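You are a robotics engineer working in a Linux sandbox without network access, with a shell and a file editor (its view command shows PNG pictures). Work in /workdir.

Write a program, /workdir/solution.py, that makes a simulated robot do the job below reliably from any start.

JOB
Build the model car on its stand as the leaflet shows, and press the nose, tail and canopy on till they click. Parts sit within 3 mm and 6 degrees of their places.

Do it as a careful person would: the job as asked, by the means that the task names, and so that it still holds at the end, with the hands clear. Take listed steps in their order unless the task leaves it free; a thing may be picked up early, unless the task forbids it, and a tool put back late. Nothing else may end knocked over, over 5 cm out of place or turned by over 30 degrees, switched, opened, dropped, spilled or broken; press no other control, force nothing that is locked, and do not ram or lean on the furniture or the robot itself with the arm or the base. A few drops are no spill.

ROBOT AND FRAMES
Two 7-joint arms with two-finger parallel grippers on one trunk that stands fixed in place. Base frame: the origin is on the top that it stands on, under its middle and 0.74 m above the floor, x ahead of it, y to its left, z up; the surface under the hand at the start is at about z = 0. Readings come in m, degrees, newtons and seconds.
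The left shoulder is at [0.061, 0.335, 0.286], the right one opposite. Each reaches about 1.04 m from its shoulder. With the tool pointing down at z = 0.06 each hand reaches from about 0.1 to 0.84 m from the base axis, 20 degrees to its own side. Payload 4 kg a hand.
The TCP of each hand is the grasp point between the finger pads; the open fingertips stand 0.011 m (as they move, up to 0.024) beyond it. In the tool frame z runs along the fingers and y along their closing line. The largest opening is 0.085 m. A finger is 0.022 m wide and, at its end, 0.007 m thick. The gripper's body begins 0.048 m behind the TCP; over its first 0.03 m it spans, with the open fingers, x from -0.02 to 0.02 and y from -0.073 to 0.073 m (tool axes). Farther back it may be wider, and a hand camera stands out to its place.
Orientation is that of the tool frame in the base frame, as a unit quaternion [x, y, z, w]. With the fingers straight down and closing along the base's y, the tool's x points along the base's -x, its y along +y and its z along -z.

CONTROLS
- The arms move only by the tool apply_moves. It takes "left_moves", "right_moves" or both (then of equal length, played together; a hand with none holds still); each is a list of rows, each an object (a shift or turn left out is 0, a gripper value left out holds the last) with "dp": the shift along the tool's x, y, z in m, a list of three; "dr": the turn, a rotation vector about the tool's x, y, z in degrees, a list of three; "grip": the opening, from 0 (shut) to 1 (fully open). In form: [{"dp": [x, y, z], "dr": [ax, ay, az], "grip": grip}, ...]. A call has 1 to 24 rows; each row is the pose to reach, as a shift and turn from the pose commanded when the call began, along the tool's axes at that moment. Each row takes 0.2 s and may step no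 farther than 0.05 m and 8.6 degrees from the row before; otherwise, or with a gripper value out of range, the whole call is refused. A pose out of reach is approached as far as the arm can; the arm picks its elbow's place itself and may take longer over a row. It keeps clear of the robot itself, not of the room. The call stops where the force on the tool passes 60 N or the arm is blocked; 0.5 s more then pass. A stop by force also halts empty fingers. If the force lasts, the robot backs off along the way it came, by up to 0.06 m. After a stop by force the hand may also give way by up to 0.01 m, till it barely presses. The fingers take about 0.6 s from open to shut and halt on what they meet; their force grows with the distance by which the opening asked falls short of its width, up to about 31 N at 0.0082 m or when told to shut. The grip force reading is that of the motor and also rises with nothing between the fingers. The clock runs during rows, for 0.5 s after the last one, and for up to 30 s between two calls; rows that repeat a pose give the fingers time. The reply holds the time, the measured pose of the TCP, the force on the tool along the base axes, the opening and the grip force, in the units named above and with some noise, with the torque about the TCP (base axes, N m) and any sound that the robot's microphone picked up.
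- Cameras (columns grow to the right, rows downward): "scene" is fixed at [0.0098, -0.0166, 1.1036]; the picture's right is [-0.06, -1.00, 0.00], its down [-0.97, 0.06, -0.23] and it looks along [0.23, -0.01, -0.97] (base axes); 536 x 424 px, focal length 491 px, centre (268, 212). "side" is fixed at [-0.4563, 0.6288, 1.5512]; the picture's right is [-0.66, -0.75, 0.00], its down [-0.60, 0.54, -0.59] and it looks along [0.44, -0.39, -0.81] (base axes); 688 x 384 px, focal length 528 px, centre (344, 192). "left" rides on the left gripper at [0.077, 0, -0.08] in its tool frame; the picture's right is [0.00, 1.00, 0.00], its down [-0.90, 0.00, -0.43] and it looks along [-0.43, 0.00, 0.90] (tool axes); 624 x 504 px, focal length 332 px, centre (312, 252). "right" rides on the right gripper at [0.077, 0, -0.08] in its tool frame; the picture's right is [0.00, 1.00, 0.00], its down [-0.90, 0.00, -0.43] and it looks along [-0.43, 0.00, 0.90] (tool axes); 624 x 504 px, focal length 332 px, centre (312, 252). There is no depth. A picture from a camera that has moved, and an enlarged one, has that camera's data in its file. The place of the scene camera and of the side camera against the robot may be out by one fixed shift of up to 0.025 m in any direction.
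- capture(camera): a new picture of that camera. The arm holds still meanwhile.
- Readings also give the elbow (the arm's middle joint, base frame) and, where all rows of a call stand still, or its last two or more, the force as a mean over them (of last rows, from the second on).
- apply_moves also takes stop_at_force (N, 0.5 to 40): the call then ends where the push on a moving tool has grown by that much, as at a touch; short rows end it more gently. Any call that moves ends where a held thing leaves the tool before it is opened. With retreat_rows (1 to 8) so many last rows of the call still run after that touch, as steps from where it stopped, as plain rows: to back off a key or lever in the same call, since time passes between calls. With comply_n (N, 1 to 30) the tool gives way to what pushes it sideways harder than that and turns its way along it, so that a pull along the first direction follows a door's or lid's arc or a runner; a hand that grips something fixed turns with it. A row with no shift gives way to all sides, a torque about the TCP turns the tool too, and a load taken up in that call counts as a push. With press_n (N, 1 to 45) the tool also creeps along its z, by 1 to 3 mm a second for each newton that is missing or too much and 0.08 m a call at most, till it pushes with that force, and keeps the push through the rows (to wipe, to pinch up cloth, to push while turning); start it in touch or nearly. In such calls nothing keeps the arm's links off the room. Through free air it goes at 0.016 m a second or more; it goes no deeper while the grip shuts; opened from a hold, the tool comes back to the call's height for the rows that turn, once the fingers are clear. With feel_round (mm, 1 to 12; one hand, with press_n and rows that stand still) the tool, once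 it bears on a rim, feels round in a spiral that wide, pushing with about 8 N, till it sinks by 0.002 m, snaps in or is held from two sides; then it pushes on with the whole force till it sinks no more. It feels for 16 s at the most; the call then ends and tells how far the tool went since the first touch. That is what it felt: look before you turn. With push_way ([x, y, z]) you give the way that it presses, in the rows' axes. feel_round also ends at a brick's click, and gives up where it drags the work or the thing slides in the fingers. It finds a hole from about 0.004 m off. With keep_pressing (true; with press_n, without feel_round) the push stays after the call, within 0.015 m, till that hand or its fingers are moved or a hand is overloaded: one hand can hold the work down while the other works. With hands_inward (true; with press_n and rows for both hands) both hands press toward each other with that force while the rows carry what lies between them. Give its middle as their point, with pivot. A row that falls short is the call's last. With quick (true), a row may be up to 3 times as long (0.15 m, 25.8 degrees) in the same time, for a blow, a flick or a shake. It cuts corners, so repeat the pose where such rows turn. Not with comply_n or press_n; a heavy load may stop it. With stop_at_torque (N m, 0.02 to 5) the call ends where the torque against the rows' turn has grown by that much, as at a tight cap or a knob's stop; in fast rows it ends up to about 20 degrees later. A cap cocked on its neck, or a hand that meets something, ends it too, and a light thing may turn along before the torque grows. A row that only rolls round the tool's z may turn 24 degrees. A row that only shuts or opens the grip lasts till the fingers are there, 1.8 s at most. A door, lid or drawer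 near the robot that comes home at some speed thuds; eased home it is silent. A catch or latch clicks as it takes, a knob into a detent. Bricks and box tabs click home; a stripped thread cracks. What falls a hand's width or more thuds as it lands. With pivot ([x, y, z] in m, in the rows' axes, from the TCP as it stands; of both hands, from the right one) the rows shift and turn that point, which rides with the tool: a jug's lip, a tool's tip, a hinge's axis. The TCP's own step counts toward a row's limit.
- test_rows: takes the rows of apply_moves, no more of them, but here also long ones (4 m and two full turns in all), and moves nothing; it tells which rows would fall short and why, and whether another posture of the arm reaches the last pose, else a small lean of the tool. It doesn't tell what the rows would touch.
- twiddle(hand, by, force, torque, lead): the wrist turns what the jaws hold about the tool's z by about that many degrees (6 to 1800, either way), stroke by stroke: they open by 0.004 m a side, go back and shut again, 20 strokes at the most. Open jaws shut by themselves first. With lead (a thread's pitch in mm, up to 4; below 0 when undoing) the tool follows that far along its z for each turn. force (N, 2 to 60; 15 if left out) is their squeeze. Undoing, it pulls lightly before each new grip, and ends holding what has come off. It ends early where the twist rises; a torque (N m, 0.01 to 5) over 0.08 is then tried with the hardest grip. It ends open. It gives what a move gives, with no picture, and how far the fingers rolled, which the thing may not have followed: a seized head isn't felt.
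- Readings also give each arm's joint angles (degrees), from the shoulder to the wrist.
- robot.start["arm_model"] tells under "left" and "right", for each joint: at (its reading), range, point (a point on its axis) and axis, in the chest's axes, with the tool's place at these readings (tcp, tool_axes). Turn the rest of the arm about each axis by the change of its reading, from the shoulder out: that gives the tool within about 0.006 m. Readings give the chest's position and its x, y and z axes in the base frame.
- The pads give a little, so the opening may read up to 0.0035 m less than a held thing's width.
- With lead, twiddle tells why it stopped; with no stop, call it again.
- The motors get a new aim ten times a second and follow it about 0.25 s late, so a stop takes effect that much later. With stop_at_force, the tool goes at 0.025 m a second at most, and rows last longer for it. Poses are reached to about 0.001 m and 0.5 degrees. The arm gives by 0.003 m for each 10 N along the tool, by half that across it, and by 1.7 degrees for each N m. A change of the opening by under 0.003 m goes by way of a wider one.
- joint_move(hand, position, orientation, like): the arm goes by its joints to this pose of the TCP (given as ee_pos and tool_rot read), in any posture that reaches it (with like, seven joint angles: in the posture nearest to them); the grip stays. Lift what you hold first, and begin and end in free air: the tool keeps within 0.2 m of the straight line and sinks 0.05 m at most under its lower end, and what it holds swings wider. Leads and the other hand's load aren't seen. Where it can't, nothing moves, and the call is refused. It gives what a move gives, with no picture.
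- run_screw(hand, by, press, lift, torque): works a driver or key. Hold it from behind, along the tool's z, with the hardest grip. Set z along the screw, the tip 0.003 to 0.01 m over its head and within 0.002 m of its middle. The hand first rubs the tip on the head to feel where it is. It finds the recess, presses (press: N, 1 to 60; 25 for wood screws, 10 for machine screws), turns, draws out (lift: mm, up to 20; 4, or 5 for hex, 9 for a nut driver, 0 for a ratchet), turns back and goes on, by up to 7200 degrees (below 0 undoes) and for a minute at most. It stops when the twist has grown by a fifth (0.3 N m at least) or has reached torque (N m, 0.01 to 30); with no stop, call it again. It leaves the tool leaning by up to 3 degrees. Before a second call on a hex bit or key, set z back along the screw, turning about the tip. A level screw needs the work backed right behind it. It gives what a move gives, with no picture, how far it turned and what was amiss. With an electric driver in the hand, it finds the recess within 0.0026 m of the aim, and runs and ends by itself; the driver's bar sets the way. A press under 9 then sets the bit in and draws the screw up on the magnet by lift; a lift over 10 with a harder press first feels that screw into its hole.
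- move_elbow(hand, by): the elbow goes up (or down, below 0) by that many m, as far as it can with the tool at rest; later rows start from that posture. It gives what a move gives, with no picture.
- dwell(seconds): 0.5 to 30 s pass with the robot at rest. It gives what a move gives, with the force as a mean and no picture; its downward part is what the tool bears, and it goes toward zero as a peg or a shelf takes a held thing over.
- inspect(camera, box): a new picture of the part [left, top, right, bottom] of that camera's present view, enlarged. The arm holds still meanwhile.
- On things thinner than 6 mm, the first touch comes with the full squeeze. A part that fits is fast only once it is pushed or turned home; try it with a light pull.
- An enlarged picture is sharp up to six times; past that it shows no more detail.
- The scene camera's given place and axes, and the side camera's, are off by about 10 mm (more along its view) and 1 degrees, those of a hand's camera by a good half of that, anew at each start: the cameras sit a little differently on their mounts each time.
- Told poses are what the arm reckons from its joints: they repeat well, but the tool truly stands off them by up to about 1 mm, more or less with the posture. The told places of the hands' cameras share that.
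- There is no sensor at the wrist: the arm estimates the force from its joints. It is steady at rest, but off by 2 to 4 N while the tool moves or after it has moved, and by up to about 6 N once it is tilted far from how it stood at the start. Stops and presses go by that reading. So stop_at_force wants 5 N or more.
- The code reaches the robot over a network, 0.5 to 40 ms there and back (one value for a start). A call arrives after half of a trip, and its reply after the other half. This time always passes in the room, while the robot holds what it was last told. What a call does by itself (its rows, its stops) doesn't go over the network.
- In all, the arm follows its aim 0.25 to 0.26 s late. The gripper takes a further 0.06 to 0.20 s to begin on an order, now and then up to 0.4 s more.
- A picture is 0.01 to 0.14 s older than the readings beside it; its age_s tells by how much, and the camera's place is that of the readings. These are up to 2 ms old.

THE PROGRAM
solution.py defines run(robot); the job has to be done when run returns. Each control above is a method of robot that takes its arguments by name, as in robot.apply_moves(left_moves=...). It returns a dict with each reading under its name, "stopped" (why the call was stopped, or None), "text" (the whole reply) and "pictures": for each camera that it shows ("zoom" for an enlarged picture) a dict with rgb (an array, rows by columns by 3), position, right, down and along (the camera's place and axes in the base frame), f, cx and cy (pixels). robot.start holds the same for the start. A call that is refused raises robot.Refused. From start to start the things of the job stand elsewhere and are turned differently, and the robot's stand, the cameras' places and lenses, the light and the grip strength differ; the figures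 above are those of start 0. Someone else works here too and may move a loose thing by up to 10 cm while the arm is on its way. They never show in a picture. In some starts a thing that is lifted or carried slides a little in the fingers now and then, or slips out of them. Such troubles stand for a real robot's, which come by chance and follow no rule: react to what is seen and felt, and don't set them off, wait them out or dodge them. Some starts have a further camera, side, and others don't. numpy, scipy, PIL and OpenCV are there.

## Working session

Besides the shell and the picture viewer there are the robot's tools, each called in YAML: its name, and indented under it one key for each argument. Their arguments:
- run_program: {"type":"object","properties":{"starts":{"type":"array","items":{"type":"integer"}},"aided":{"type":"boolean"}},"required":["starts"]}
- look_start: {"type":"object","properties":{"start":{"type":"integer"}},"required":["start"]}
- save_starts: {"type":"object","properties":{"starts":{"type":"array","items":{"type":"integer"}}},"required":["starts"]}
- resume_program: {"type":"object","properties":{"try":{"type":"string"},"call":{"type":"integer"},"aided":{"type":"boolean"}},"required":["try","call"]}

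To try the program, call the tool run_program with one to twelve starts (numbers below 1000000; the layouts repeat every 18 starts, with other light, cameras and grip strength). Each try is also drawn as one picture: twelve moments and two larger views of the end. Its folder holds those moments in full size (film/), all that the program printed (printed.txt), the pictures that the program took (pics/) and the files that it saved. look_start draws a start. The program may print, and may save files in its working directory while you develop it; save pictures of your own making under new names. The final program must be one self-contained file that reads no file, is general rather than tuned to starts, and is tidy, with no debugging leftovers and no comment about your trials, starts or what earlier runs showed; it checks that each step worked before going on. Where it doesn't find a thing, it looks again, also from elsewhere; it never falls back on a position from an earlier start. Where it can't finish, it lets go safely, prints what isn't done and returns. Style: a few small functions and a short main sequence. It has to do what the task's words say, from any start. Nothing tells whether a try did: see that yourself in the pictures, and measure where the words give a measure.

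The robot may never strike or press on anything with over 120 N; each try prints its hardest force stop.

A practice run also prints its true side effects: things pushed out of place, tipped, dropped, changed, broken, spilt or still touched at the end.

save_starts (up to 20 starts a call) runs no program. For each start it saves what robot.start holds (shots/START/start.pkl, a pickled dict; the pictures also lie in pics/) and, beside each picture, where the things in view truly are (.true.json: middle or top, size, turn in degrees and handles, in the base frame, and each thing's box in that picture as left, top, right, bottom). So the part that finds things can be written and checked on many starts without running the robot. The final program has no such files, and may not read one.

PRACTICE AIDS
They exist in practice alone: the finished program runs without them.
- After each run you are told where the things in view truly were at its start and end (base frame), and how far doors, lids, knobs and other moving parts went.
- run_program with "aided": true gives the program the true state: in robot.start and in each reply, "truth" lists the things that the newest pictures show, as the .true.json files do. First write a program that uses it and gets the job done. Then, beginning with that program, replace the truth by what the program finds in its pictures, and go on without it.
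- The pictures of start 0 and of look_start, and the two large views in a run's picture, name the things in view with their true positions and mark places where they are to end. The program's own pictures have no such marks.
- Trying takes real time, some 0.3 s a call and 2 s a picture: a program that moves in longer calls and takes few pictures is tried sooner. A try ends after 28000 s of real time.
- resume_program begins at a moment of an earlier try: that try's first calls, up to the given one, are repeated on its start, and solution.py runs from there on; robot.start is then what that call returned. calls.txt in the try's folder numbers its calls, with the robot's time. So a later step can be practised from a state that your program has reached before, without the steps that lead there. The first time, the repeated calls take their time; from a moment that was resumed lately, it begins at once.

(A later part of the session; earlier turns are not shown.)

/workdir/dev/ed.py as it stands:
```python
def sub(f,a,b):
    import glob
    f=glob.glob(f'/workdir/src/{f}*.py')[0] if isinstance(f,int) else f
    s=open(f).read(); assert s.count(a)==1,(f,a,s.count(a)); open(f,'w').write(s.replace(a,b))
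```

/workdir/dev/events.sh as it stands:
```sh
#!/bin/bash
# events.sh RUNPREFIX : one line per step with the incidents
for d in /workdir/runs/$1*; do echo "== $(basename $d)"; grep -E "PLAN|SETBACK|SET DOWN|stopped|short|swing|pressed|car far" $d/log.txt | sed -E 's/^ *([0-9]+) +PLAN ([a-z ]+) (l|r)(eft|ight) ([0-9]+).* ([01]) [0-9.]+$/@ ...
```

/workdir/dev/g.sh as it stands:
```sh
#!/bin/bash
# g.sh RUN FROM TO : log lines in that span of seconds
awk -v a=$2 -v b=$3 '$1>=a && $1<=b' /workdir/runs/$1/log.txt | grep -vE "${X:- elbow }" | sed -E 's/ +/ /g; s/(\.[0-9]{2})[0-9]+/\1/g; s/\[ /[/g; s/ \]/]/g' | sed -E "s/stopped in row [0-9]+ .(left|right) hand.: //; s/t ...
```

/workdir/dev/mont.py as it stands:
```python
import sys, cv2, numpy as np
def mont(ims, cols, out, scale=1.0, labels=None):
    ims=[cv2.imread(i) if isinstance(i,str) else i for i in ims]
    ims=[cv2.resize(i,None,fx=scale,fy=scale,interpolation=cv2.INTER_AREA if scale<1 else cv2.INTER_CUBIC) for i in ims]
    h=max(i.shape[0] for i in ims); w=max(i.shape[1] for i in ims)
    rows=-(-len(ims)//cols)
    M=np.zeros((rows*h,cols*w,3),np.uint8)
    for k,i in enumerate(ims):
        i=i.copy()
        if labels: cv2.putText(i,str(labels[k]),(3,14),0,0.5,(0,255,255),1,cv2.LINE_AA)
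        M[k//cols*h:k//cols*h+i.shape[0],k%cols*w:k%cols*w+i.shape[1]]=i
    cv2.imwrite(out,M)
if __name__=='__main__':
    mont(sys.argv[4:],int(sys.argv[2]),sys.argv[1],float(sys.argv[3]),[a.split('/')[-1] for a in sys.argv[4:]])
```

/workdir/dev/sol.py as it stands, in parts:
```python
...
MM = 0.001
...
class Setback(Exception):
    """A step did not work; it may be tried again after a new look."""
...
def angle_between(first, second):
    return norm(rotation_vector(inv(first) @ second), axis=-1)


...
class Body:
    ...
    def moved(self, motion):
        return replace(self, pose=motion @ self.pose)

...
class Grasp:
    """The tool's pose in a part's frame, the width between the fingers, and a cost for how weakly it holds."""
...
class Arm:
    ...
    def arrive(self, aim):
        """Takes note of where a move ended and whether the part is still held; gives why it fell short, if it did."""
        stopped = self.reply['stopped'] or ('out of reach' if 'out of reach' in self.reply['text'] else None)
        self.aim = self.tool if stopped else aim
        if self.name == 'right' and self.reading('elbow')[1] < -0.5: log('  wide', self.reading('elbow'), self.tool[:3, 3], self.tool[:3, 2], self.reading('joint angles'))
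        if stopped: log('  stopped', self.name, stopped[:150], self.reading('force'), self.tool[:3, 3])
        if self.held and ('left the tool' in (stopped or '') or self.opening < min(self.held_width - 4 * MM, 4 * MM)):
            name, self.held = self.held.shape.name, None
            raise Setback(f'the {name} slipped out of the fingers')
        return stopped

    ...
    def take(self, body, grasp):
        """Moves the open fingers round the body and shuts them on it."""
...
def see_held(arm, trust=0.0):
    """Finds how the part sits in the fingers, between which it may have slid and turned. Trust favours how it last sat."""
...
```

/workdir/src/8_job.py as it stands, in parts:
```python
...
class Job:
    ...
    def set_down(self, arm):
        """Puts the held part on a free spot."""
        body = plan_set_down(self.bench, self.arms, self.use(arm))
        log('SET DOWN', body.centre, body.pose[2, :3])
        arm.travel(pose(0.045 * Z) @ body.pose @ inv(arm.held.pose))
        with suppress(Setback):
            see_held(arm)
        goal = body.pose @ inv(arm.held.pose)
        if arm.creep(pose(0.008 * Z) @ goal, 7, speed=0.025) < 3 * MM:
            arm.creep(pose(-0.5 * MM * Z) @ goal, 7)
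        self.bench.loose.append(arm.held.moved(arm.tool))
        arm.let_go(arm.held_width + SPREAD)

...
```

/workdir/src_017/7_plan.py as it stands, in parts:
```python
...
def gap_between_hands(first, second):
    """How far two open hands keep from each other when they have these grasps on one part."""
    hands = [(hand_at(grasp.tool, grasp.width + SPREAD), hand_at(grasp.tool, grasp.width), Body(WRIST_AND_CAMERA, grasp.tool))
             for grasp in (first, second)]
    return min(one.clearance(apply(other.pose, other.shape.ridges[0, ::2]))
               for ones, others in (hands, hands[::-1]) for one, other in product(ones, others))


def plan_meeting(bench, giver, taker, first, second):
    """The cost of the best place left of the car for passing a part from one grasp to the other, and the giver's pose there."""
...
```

run_program:
  starts: [19,18,23,26,34,35]

```text
start 19: the program ran to its end; ended at 667 s after 374 calls; force stops 0; side effects: none; picture: runs/018_start19/film.png
truly, at the start (base frame, m): wheel set middle [0.425, 0.311, 0.029], turned -90.0 degrees; model seat middle [0.414, 0.232, 0.027], turned -123.0 degrees; side panel middle [0.362, -0.194, 0.03], turned 0.0 degrees; wheel set middle [0.288, 0.47, 0.018], turned 62.0 degrees; model seat middle [0.377, 0.387, 0.015], turned 167.0 degrees; side panel middle [0.436, -0.024, 0.03], turned 163.0 degrees; battery block middle [0.451, 0.373, 0.012], turned 57.0 degrees; cabin floor middle [0.431, 0.122, 0.02], turned -170.0 degrees; dashboard middle [0.327, 0.203, 0.022], turned 14.0 degrees; rear wing middle [0.41, -0.348, 0.021], turned -170.0 degrees; car nose middle [0.176, -0.135, 0.026], turned 19.0 degrees; car tail middle [0.183, -0.281, 0.029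], turned 178.0 degrees; canopy middle [0.214, -0.419, 0.025], turned 84.0 degrees; green t-shirt middle [0.626, 0.329, 0.046], its own corners (two of the hem, then the upper outer ends) [[0.725, 0.287, 0.002], [0.693, 0.305, 0.002], [0.723, 0.369, 0.031], [0.722, 0.355, 0.004]], the middle of its top edge [0.568, 0.351, 0.079], 13% lying open; car leaflet middle [0.634, -0.008, 0.133], turned -90.0 degrees; chassis stand middle [0.305, -0.045, 0.04], turned -90.0 degrees
truly, at the end (base frame, m): wheel set middle [0.305, -0.117, 0.046], turned 90.0 degrees; model seat middle [0.293, -0.031, 0.073], turned -90.0 degrees; side panel middle [0.267, -0.045, 0.058], turned -90.0 degrees; wheel set middle [0.305, 0.027, 0.046], turned 90.0 degrees; model seat middle [0.316, -0.031, 0.073], turned -90.0 degrees; side panel middle [0.343, -0.045, 0.058], turned 90.0 degrees; battery block middle [0.305, -0.045, 0.045], turned -90.0 degrees; cabin floor middle [0.305, -0.044, 0.058], turned -90.0 degrees; dashboard middle [0.305, -0.074, 0.068], turned -90.0 degrees; rear wing middle [0.305, 0.049, 0.084], turned 90.0 degrees; car nose middle [0.305, -0.123, 0.058], turned -90.0 degrees; car tail middle [0.305, 0.035, 0.061], turned -90.0 degrees; canopy middle [0.305, -0.044, 0.083], turned -90.0 degrees; green t-shirt middle [0.626, 0.329, 0.046], its own corners (two of the hem, then the upper outer ends) [[0.725, 0.287, 0.002], [0.693, 0.305, 0.002], [0.723, 0.369, 0.031], [0.722, 0.355, 0.004]], the middle of its top edge [0.568, 0.351, 0.079], 13% lying open; orange t-shirt middle [0.615, -0.402, 0.044], its own corners (two of the hem, then the upper outer ends) [[0.521, -0.41, 0.003], [0.626, -0.383, 0.002], [0.534, -0.531, 0.012], [0.546, -0.342, 0.001]], the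 middle of its top edge [0.725, -0.434, 0.004], 12% lying open
The car is built.

start 18: the program ran to its end; ended at 836 s after 447 calls; force stops 0; side effects: none; picture: runs/018_start18/film.png
truly, at the start (base frame, m): wheel set middle [0.213, 0.174, 0.024], turned 70.0 degrees; model seat middle [0.414, -0.032, 0.027], turned -96.0 degrees; side panel middle [0.457, -0.157, 0.03], turned -144.0 degrees; wheel set middle [0.319, 0.339, 0.018], turned 87.0 degrees; model seat middle [0.167, -0.194, 0.009], turned 66.0 degrees; side panel middle [0.148, -0.065, 0.018], turned -115.0 degrees; battery block middle [0.456, 0.071, 0.017], turned 100.0 degrees; cabin floor middle [0.381, 0.094, 0.02], turned -87.0 degrees; dashboard middle [0.143, 0.008, 0.01], turned 98.0 degrees; rear wing middle [0.383, -0.425, 0.021], turned 111.0 degrees; car nose middle [0.208, -0.319, 0.03], turned 84.0 degrees; car tail middle [0.434, -0.526, 0.027], turned 94.0 degrees; canopy middle [0.207, -0.424, 0.027], turned -101.0 degrees; chassis stand middle [0.305, -0.095, 0.04], turned -90.0 degrees; car leaflet middle [0.624, -0.053, 0.133], turned -92.0 degrees; coupe board middle [0.345, -0.095, 0.008], turned -90.0 degrees
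truly, at the end (base frame, m): wheel set middle [0.304, -0.023, 0.046], turned 90.0 degrees; model seat middle [0.317, -0.081, 0.073], turned -90.0 degrees; side panel middle [0.343, -0.095, 0.058], turned 90.0 degrees; wheel set middle [0.305, -0.167, 0.046], turned 90.0 degrees; model seat middle [0.294, -0.081, 0.073], turned -90.0 degrees; side panel middle [0.267, -0.095, 0.058], turned -90.0 degrees; battery block middle [0.305, -0.094, 0.045], turned 90.0 degrees; cabin floor middle [0.305, -0.094, 0.058], turned -90.0 degrees; dashboard middle [0.306, -0.124, 0.068], turned -89.0 degrees; rear wing middle [0.305, -0.001, 0.084], turned -90.0 degrees; car nose middle [0.305, -0.174, 0.058], turned -90.0 degrees; car tail middle [0.305, -0.016, 0.061], turned -90.0 degrees; canopy middle [0.305, -0.095, 0.083], turned -90.0 degrees; green t-shirt middle [0.627, 0.279, 0.046], its own corners (two of the hem, then the upper outer ends) [[0.725, 0.236, 0.002], [0.693, 0.255, 0.002], [0.724, 0.319, 0.031], [0.723, 0.305, 0.004]], the middle of its top edge [0.568, 0.3, 0.079], 13% lying open; orange t-shirt middle [0.615, -0.452, 0.044], its own corners (two of the hem, then the upper outer ends) [[0.521, -0.46, 0.003], [0.625, -0.433, 0.002], [0.534, -0.581, 0.012], [0.546, -0.393, 0.001]], the middle of its top edge [0.725, -0.484, 0.004], 12% lying open
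The car is built.

start 23: the program ran to its end; ended at 766 s after 441 calls; force stops 0; side effects: none; picture: runs/018_start23/film.png
truly, at the start (base frame, m): wheel set middle [0.463, 0.328, 0.024], turned -154.0 degrees; model seat middle [0.202, 0.119, 0.027], turned 15.0 degrees; side panel middle [0.285, 0.101, 0.03], turned 66.0 degrees; wheel set middle [0.397, 0.208, 0.03], turned 89.0 degrees; model seat middle [0.372, 0.339, 0.009], turned -7.0 degrees; side panel middle [0.428, -0.158, 0.03], turned -129.0 degrees; battery block middle [0.463, 0.124, 0.017], turned 38.0 degrees; cabin floor middle [0.204, 0.196, 0.02], turned -7.0 degrees; dashboard middle [0.163, 0.008, 0.01], turned -160.0 degrees; rear wing middle [0.417, -0.285, 0.021], turned 75.0 degrees; car nose middle [0.389, -0.394, 0.03], turned -159.0 degrees; car tail middle [0.314, -0.515, 0.029], turned -176.0 degrees; canopy middle [0.151, -0.124, 0.015], turned 106.0 degrees; green t-shirt middle [0.627, 0.279, 0.046], its own corners (two of the hem, then the upper outer ends) [[0.725, 0.236, 0.002], [0.693, 0.255, 0.002], [0.724, 0.319, 0.031], [0.723, 0.305, 0.004]], the middle of its top edge [0.568, 0.3, 0.079], 13% lying open; car leaflet middle [0.62, -0.095, 0.133], turned -90.0 degrees; chassis stand middle [0.305, -0.095, 0.04], turned -90.0 degrees
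truly, at the end (base frame, m): wheel set middle [0.305, -0.166, 0.046], turned -90.0 degrees; model seat middle [0.316, -0.081, 0.073], turned -90.0 degrees; side panel middle [0.343, -0.094, 0.058], turned 90.0 degrees; wheel set middle [0.305, -0.022, 0.046], turned 90.0 degrees; model seat middle [0.293, -0.081, 0.073], turned -90.0 degrees; side panel middle [0.267, -0.094, 0.058], turned -90.0 degrees; battery block middle [0.305, -0.094, 0.045], turned -90.0 degrees; cabin floor middle [0.305, -0.094, 0.058], turned -90.0 degrees; dashboard middle [0.304, -0.124, 0.068], turned -91.0 degrees; rear wing middle [0.305, -0.001, 0.084], turned -90.0 degrees; car nose middle [0.305, -0.173, 0.058], turned -89.0 degrees; car tail middle [0.305, -0.015, 0.061], turned -90.0 degrees; canopy middle [0.305, -0.094, 0.083], turned -89.0 degrees; green t-shirt middle [0.627, 0.279, 0.046], its own corners (two of the hem, then the upper outer ends) [[0.725, 0.236, 0.002], [0.693, 0.255, 0.002], [0.724, 0.319, 0.031], [0.723, 0.305, 0.004]], the middle of its top edge [0.568, 0.3, 0.079], 13% lying open; orange t-shirt middle [0.615, -0.452, 0.044], its own corners (two of the hem, then the upper outer ends) [[0.521, -0.46, 0.003], [0.625, -0.433, 0.002], [0.534, -0.581, 0.012], [0.546, -0.393, 0.001]], the middle of its top edge [0.725, -0.484, 0.004], 12% lying open
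The car is built.

start 26: the program ran to its end; ended at 700 s after 400 calls; force stops 0; side effects: none; picture: runs/018_start26/film.png
truly, at the start (base frame, m): wheel set middle [0.408, 0.342, 0.03], turned 77.0 degrees; model seat middle [0.35, -0.105, 0.027], turned -108.0 degrees; side panel middle [0.384, 0.076, 0.03], turned -31.0 degrees; wheel set middle [0.091, 0.2, 0.018], turned 125.0 degrees; model seat middle [0.416, -0.061, 0.027], turned 145.0 degrees; side panel middle [0.105, 0.024, 0.018], turned -80.0 degrees; battery block middle [0.383, 0.202, 0.017], turned 66.0 degrees; cabin floor middle [0.261, 0.239, 0.02], turned -23.0 degrees; dashboard middle [0.276, 0.366, 0.018], turned -173.0 degrees; rear wing middle [0.387, -0.342, 0.021], turned -175.0 degrees; car nose middle [0.279, -0.23, 0.03], turned -1.0 degrees; car tail middle [0.37, -0.255, 0.033], turned -90.0 degrees; canopy middle [0.286, -0.449, 0.026], turned 153.0 degrees; car leaflet middle [0.563, -0.037, 0.133], turned -89.0 degrees; green t-shirt middle [0.576, 0.329, 0.046], its own corners (two of the hem, then the upper outer ends) [[0.675, 0.287, 0.002], [0.643, 0.305, 0.002], [0.673, 0.369, 0.031], [0.672, 0.355, 0.004]], the middle of its top edge [0.518, 0.351, 0.079], 13% lying open; coupe board middle [0.295, -0.045, 0.008], turned -90.0 degrees
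truly, at the end (base frame, m): wheel set middle [0.255, -0.117, 0.047], turned -90.0 degrees; model seat middle [0.266, -0.032, 0.073], turned -90.0 degrees; side panel middle [0.293, -0.045, 0.058], turned 90.0 degrees; wheel set middle [0.254, 0.027, 0.046], turned -90.0 degrees; model seat middle [0.243, -0.032, 0.073], turned -90.0 degrees; side panel middle [0.217, -0.045, 0.058], turned -90.0 degrees; battery block middle [0.255, -0.045, 0.045], turned -90.0 degrees; cabin floor middle [0.255, -0.045, 0.058], turned -90.0 degrees; dashboard middle [0.255, -0.075, 0.068], turned -90.0 degrees; rear wing middle [0.255, 0.049, 0.084], turned -90.0 degrees; car nose middle [0.255, -0.124, 0.058], turned -90.0 degrees; car tail middle [0.255, 0.034, 0.061], turned -90.0 degrees; canopy middle [0.255, -0.045, 0.083], turned -90.0 degrees; green t-shirt middle [0.576, 0.329, 0.046], its own corners (two of the hem, then the upper outer ends) [[0.675, 0.287, 0.002], [0.643, 0.305, 0.002], [0.673, 0.369, 0.031], [0.672, 0.355, 0.004]], the middle of its top edge [0.518, 0.35, 0.079], 13% lying open; orange t-shirt middle [0.565, -0.402, 0.044], its own corners (two of the hem, then the upper outer ends) [[0.471, -0.41, 0.003], [0.576, -0.383, 0.002], [0.484, -0.531, 0.012], [0.496, -0.342, 0.001]], the middle of its top edge [0.675, -0.434, 0.004], 12% lying open
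The car is built.

start 34: the program ran to its end; ended at 967 s after 497 calls; force stops 0; side effects: none; picture: runs/018_start34/film.png
truly, at the start (base frame, m): wheel set middle [0.453, 0.294, 0.029], turned 36.0 degrees; model seat middle [0.419, -0.068, 0.027], turned 81.0 degrees; side panel middle [0.475, 0.077, 0.03], turned -81.0 degrees; wheel set middle [0.333, 0.278, 0.03], turned 16.0 degrees; model seat middle [0.169, 0.334, 0.015], turned 28.0 degrees; side panel middle [0.404, -0.176, 0.03], turned 168.0 degrees; battery block middle [0.482, 0.195, 0.017], turned 117.0 degrees; cabin floor middle [0.31, 0.396, 0.02], turned 119.0 degrees; dashboard middle [0.155, 0.237, 0.01], turned 73.0 degrees; rear wing middle [0.464, -0.407, 0.016], turned 131.0 degrees; car nose middle [0.24, -0.188, 0.03], turned 32.0 degrees; car tail middle [0.462, -0.308, 0.033], turned -79.0 degrees; canopy middle [0.223, -0.315, 0.027], turned -13.0 degrees; car leaflet middle [0.628, 0.015, 0.133], turned -89.0 degrees; chassis stand middle [0.305, 0.005, 0.04], turned -90.0 degrees; coupe board middle [0.345, 0.005, 0.008], turned -90.0 degrees
truly, at the end (base frame, m): wheel set middle [0.305, -0.067, 0.046], turned -90.0 degrees; model seat middle [0.317, 0.019, 0.073], turned -91.0 degrees; side panel middle [0.343, 0.005, 0.058], turned 90.0 degrees; wheel set middle [0.305, 0.077, 0.046], turned -90.0 degrees; model seat middle [0.294, 0.019, 0.073], turned -89.0 degrees; side panel middle [0.267, 0.005, 0.058], turned -90.0 degrees; battery block middle [0.305, 0.005, 0.045], turned -90.0 degrees; cabin floor middle [0.305, 0.006, 0.058], turned -90.0 degrees; dashboard middle [0.306, -0.024, 0.068], turned -90.0 degrees; rear wing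 middle [0.305, 0.099, 0.084], turned -90.0 degrees; car nose middle [0.305, -0.073, 0.058], turned -90.0 degrees; car tail middle [0.305, 0.085, 0.061], turned -90.0 degrees; canopy middle [0.305, 0.006, 0.083], turned -90.0 degrees; orange t-shirt middle [0.615, -0.352, 0.044], its own corners (two of the hem, then the upper outer ends) [[0.521, -0.36, 0.003], [0.626, -0.333, 0.002], [0.534, -0.481, 0.012], [0.546, -0.292, 0.001]], the middle of its top edge [0.725, -0.384, 0.004], 12% lying open; green t-shirt middle [0.626, 0.379, 0.046], its own corners (two of the hem, then the upper outer ends) [[0.725, 0.337, 0.002], [0.693, 0.355, 0.002], [0.723, 0.419, 0.031], [0.722, 0.405, 0.004]], the middle of its top edge [0.568, 0.401, 0.079], 13% lying open
The car is built.

start 35: the program ran to its end; ended at 836 s after 444 calls; force stops 0; side effects: none; picture: runs/018_start35/film.png
truly, at the start (base frame, m): wheel set middle [0.45, 0.255, 0.03], turned -90.0 degrees; model seat middle [0.457, -0.095, 0.027], turned 55.0 degrees; side panel middle [0.152, 0.081, 0.008], turned 80.0 degrees; wheel set middle [0.354, 0.297, 0.024], turned 7.0 degrees; model seat middle [0.17, 0.169, 0.009], turned 67.0 degrees; side panel middle [0.29, -0.247, 0.03], turned 179.0 degrees; battery block middle [0.414, -0.03, 0.017], turned -99.0 degrees; cabin floor middle [0.252, 0.3, 0.02], turned -17.0 degrees; dashboard middle [0.146, -0.062, 0.01], turned 88.0 degrees; rear wing middle [0.434, -0.523, 0.009], turned 38.0 degrees; car nose middle [0.168, -0.374, 0.025], turned 72.0 degrees; car tail middle [0.372, -0.395, 0.033], turned 75.0 degrees; canopy middle [0.206, -0.475, 0.026], turned 14.0 degrees; car leaflet middle [0.628, -0.073, 0.133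], turned -91.0 degrees; green t-shirt middle [0.626, 0.279, 0.046], its own corners (two of the hem, then the upper outer ends) [[0.725, 0.237, 0.002], [0.693, 0.255, 0.002], [0.723, 0.319, 0.031], [0.722, 0.305, 0.004]], the middle of its top edge [0.568, 0.301, 0.079], 13% lying open; orange t-shirt middle [0.615, -0.452, 0.044], its own corners (two of the hem, then the upper outer ends) [[0.521, -0.46, 0.003], [0.626, -0.433, 0.002], [0.534, -0.581, 0.012], [0.546, -0.392, 0.001]], the middle of its top edge [0.725, -0.484, 0.004], 12% lying open
truly, at the end (base frame, m): wheel set middle [0.305, -0.166, 0.046], turned -90.0 degrees; model seat middle [0.316, -0.081, 0.073], turned -94.0 degrees; side panel middle [0.267, -0.094, 0.058], turned -90.0 degrees; wheel set middle [0.305, -0.022, 0.046], turned 90.0 degrees; model seat middle [0.293, -0.081, 0.073], turned -90.0 degrees; side panel middle [0.343, -0.094, 0.058], turned 90.0 degrees; battery block middle [0.305, -0.094, 0.045], turned -90.0 degrees; cabin floor middle [0.305, -0.094, 0.058], turned -90.0 degrees; dashboard middle [0.304, -0.124, 0.068], turned -89.0 degrees; rear wing middle [0.305, 0.0, 0.084], turned -90.0 degrees; car nose middle [0.305, -0.173, 0.058], turned -90.0 degrees; car tail middle [0.305, -0.015, 0.061], turned -90.0 degrees; canopy middle [0.305, -0.094, 0.083], turned -90.0 degrees; orange t-shirt middle [0.615, -0.452, 0.044], its own corners (two of the hem, then the upper outer ends) [[0.521, -0.46, 0.003], [0.626, -0.433, 0.002], [0.534, -0.581, 0.012], [0.546, -0.392, 0.001]], the middle of its top edge [0.725, -0.484, 0.004], 12% lying open; green t-shirt middle [0.626, 0.279, 0.046], its own corners (two of the hem, then the upper outer ends) [[0.725, 0.237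, 0.002], [0.693, 0.255, 0.002], [0.723, 0.319, 0.031], [0.722, 0.305, 0.004]], the middle of its top edge [0.568, 0.301, 0.079], 13% lying open
The car is built.
```

```bash
cd /workdir && mv src_017 src_018; dev/events.sh 018 | sed -E 's/@[0-9]+ //g; s/the held thing left the t\|//g; s/SETBACK the /!/g; s/ out of the fingers//g' | cut -c1-900; grep -c elbow runs/018_start19/log.txt; grep -h "find car" runs/018*/log.txt | awk '{printf "%s/%s ", $(NF-1), $NF}'
```

```text
== 018_start18
swing|wheel set l2|wheel set r1|battery block l2|cabin floor l2|seat r0|seat l3|down|seat r0|dashboard r0|touch|side panel r1|side panel l4 h1|p-1.0|nose l3|!nose slipped|nose l3|p-1.5|tail r0|p-1.0|canopy l8|p-0.7|rear wing r1|p-1.0|
== 018_start19
wheel set l1|swing|wheel set l1|battery block l2|cabin floor l2|seat l0|seat l0|dashboard l0|side panel l1|side panel r1|nose l3|p-1.2|tail l2|touch|p-0.1|canopy r13|p0.05|rear wing r1|p-0.8|
== 018_start23
wheel set l1|wheel set l1|battery block l2|cabin floor r2|seat r2|seat l3|down|seat l0|dashboard r0|touch|side panel r1|p-1.2|side panel r1|p-1.3|nose r6|!nose slipped|nose r6|p-0.7|tail r0|p-1.0|canopy l6|p-1.6|rear wing r1|touch|p-1.2|
== 018_start26
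wheel set l1|wheel set l3|battery block l2|cabin floor r2|seat r0|seat r0|dashboard l3|side panel r1|side panel l4|down|side panel l1|nose r3|down|nose l6|p-1.2|tail r0|p0.25|canopy r1|p0.15|rear wing r1|p-0.1|
== 018_start34
swing|wheel set l1|wheel set l1|battery block l5|cabin floor l2|seat r0|seat r0|!seat slipped|seat l3|swing|down|seat l0|dashboard r2|side panel r1|p-0.3|side panel r1|!side panel slipped|side panel l2 h1|!side panel lies otherwise|side panel l3 h1|stopped right out of reach [1.7 0.7 2.7] [0.382 0.142 0.17 ]|short right [0. 0. 0.] [ 37.9 73.9 -8.4 21.8 -28.9 117.3 2.2] [1.7 0.7|!right arm fell short|stopped right out of reach [-0.1 -0.7 11.1] [0.387 0.141 0.181]|short right [0. 0. 0.] [ 33.9 77.6 -44.6 17.4 1.7 118.3 -5.5] [-0.1 -0|down|side panel l2 h1|down|swing|side panel r1|swing|nose r3|!nose is no longer there|nose r3|p-0.8|tail r0|p-0.0|canopy l1|p-0.7|rear wing r2|p-0.2|
== 018_start35
wheel set l1|wheel set l5|battery block l2|cabin floor l4|seat l2|seat r3|down|touch|seat l0|dashboard l0|side panel r1|p0.05|side panel r2 h1|!side panel was not caught|side panel r3 h1|down|side panel l1|nose l5|p-2.0|tail r0|touch|p0.05|canopy r12|p0.25|rear wing r1|p0.25|
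54
0.683/0.645 0.605/0.663 0.604/0.704 0.597/0.666 0.653/0.659 0.553/0.697 0.557/0.633 0.647/0.692 0.585/0.64 0.568/0.6 0.527/0.594 0.534/0.618 
```

View /workdir/runs/018_start35/film.png

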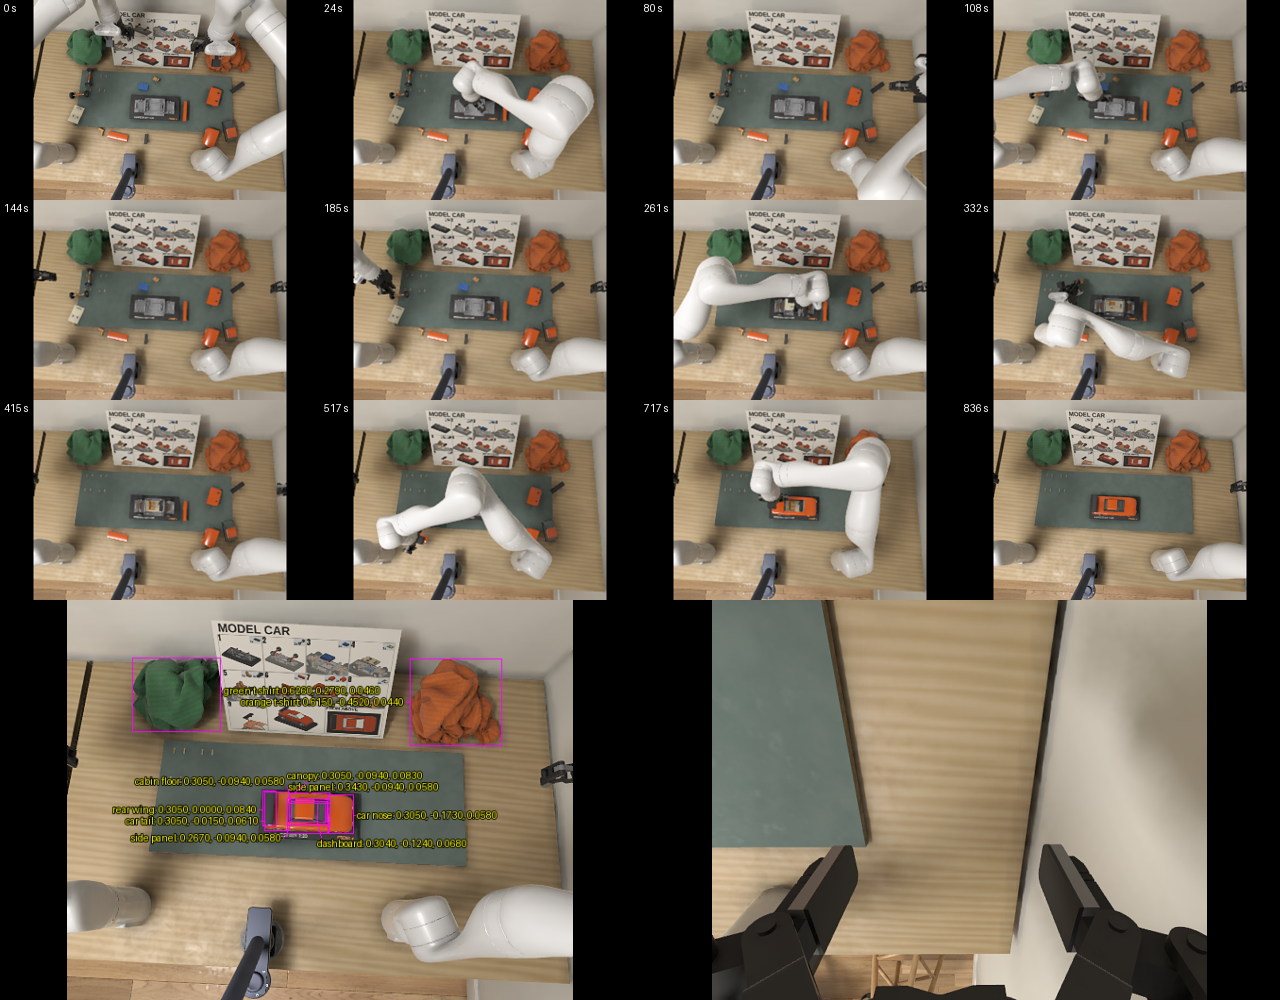

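```bash
cd /workdir && n=$(grep -n "out of reach" runs/018_start34/log.txt | head -1 | cut -d: -f1); sed -n "$((n-12)),$((n+10))p" runs/018_start34/log.txt | sed -E 's/ +/ /g' | cut -c1-150; echo; n=$(grep -n "not caught" runs/018_start35/log.txt | head -1 | cut -d: -f1); sed -n "$((n-8)),$((n+3))p" runs/018_start35/log.txt | sed -E 's/ +/ /g' | cut -c1-150
```

```text
 659 elbow right [ 0.098 -0.275 0.701] [ 0.096 -0.275 0.701]
 667 elbow left [0.157 0.332 0.695] [0.118 0.378 0.7 ]
 675 [113] before pick 0.739 [ -2.798 -3.864 -10.573] [-3.704 1.238 1.803]
 675 SETBACK the side panel lies otherwise
 680 PLAN side panel left 3.604 0.035 [0.5 0.866 0. ] 1 574.5
 680 elbow left [0.124 0.201 0.681] [0.131 0.204 0.681]
 691 [114] before pick 0.752 [ 0.005 1.052 -0.646] [ 0.098 -0.341 2.066]
 698 gripped 0.035 0.035 35.2 [ 1.7 -0.8 0.8] [ 0.341 -0.072 0.12 ]
 700 [115] held 0.984 [-0.595 -0.468 0.885] [ 0.09 -0.132 0.338]
 700 elbow left [0.09 0.164 0.671] [0.151 0.216 0.68 ]
 704 elbow right [ 0.146 -0.329 0.698] [ 0.114 -0.373 0.701]
 710 [116] held 0.985 [-0.55 -0.649 0.036] [ -89.056 0.064 -156.328]
 714 stopped right out of reach [1.7 0.7 2.7] [0.382 0.142 0.17 ]
 714 short right [0. 0. 0.] [ 37.9 73.9 -8.4 21.8 -28.9 117.3 2.2] [1.7 0.7 2.7]
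 714 SETBACK the right arm fell short
 716 stopped right out of reach [-0.1 -0.7 11.1] [0.387 0.141 0.181]
 716 short right [0. 0. 0.] [ 33.9 77.6 -44.6 17.4 1.7 118.3 -5.5] [-0.1 -0.7 11.1]
 716 elbow right [ 0.404 -0.107 0.38 ] [ 0.379 -0.081 0.4 ]
 722 SET DOWN [0.305 0.216 0.02 ] [ 0. -1. 0.]
 722 elbow left [0.202 0.443 0.665] [0.219 0.38 0.672]
 728 [117] held 1.015 [ 1.025 -0.19 2.694] [ 2.503 4.901 -0.269]
 736 PLAN side panel left 2.914 0.035 [-0.259 0.966 0. ] 1 629.7
 736 elbow left [0.338 0.198 0.573] [0.269 0.162 0.61 ]

 562 press 8 [-0.061 -0.099 0.05 ] [-0.7 -0.5 8.6] []
 567 [100] car 0.482 [-0.041 -0.006 -0.086] [-0. -0. -0.102]
 568 [101] mounted side panel 0.938 [-0.438 0.403 0.166] [0.025 0.011 0.002] 0.935 [-0.284 0.364 0.572]
 568 pressed 0.05 []
 570 PLAN side panel right 2.866 0.035 [ 0. -1. 0.] 1 465.6
 570 elbow right [ 0.201 -0.287 0.68 ] [ 0.165 -0.25 0.685]
 580 [102] before pick 0.853 [-0.051 -0.226 -0. ] [ 0. -0.027 -0. ]
 586 gripped 0.0 0.035 21.9 [0.9 1.1 0.6] [ 0.322 0.416 -0.203]
 589 SETBACK the side panel was not caught
 590 elbow right [ 0.215 -0.187 0.65 ] [ 0.101 -0.174 0.674]
 594 elbow left [0.086 0.347 0.705] [0.087 0.345 0.705]
 597 [103] survey [0.306 0.065 0. ] None
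```

```bash
cd /workdir && TH=2 python3 dev/show.py 018_start34 3 0.65 113 114 115 116 117 118;  X=elbow dev/g.sh 018_start34 736 790
```

```text
 736 PLAN side panel left 2.91 0.03 [-0.25 0.96 0.] 1 629.7
 741 [118] before pick 0.86 [-0.05 0.21 -1.21] [0.39 -0.13 0.40]
 746 gripped 0.03 0.03 35.6 [-0.4 -0.7 1.4] [-0.03 -0.70 0.14]
 749 [119] held 1.02 [-0.16 -0.08 0.00] [-0.24 0.03 0.07]
 762 [120] held 0.99 [0.52 0.78 -0.50] [-0.02 0.16 0.05]
 767 gripped 0.01 0.01 35.7 [0.7 -1. 4.2] [-0.36 -0.54 -1.14]
 779 [121] held 1.00 [0.71 0.98 0.81] [-0.60 0.07 -0.16]
 780 SET DOWN [0.39 -0.20 0.03] [0. 0. 1.]
 780 swing [20.76 23.78 0. 112.76 -0.66 43.2 9.51] [60.3 31.5 4.9 122.7 -156.6 19.8 57.5]
 782 refused it found no way there; nothing moved
 788 [122] held 0.94 [-0.62 -0.70 2.32] [-0.46 6.76 0.12]
```

View /workdir/v/a.png

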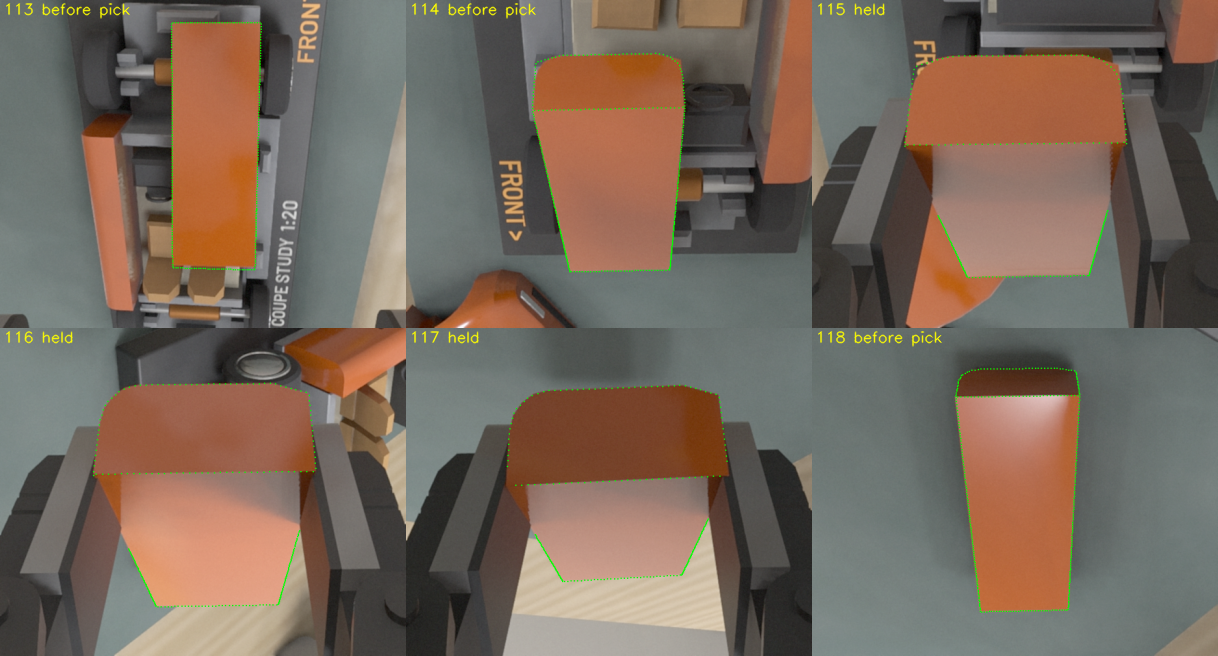

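```bash
cd /workdir && PYTHONPATH=dev python3 - <<'E'
from ed import sub
sub(8,'''        see_held(giver)
        if gap_between_hands(Grasp(inv(giver.held.pose), giver.held_width), grasp) < 0.5 * MM:
            raise Setback('the hands would meet')
        taker.take(giver.held.moved(giver.tool), grasp)
''','''        see_held(giver)
        body, gap = giver.held.moved(giver.tool), gap_between_hands(giver.grasp, grasp)
        if gap < 0.5 * MM or angle_between(taker.aim, body.pose @ grasp.tool) > 30:
            raise Setback('the hands would meet')
        taker.take(body, grasp)
''')
sub(8,"plan_meeting(self.bench, giver, taker, Grasp(inv(giver.held.pose), giver.held_width), grasp)","plan_meeting(self.bench, giver, taker, giver.grasp, grasp)")
sub(5,'''    def shift_readings(self''','''    @property
    def grasp(self):
        return Grasp(inv(self.held.pose), self.held_width)

    def shift_readings(self''')
E
sed -i 's/inv(arm\.held\.pose)/arm.grasp.tool/g' src/7_plan.py src/8_job.py; ./build.sh dev/h_log.py; rm -rf src_019; cp -r src src_019
```

```text
(no output)
```

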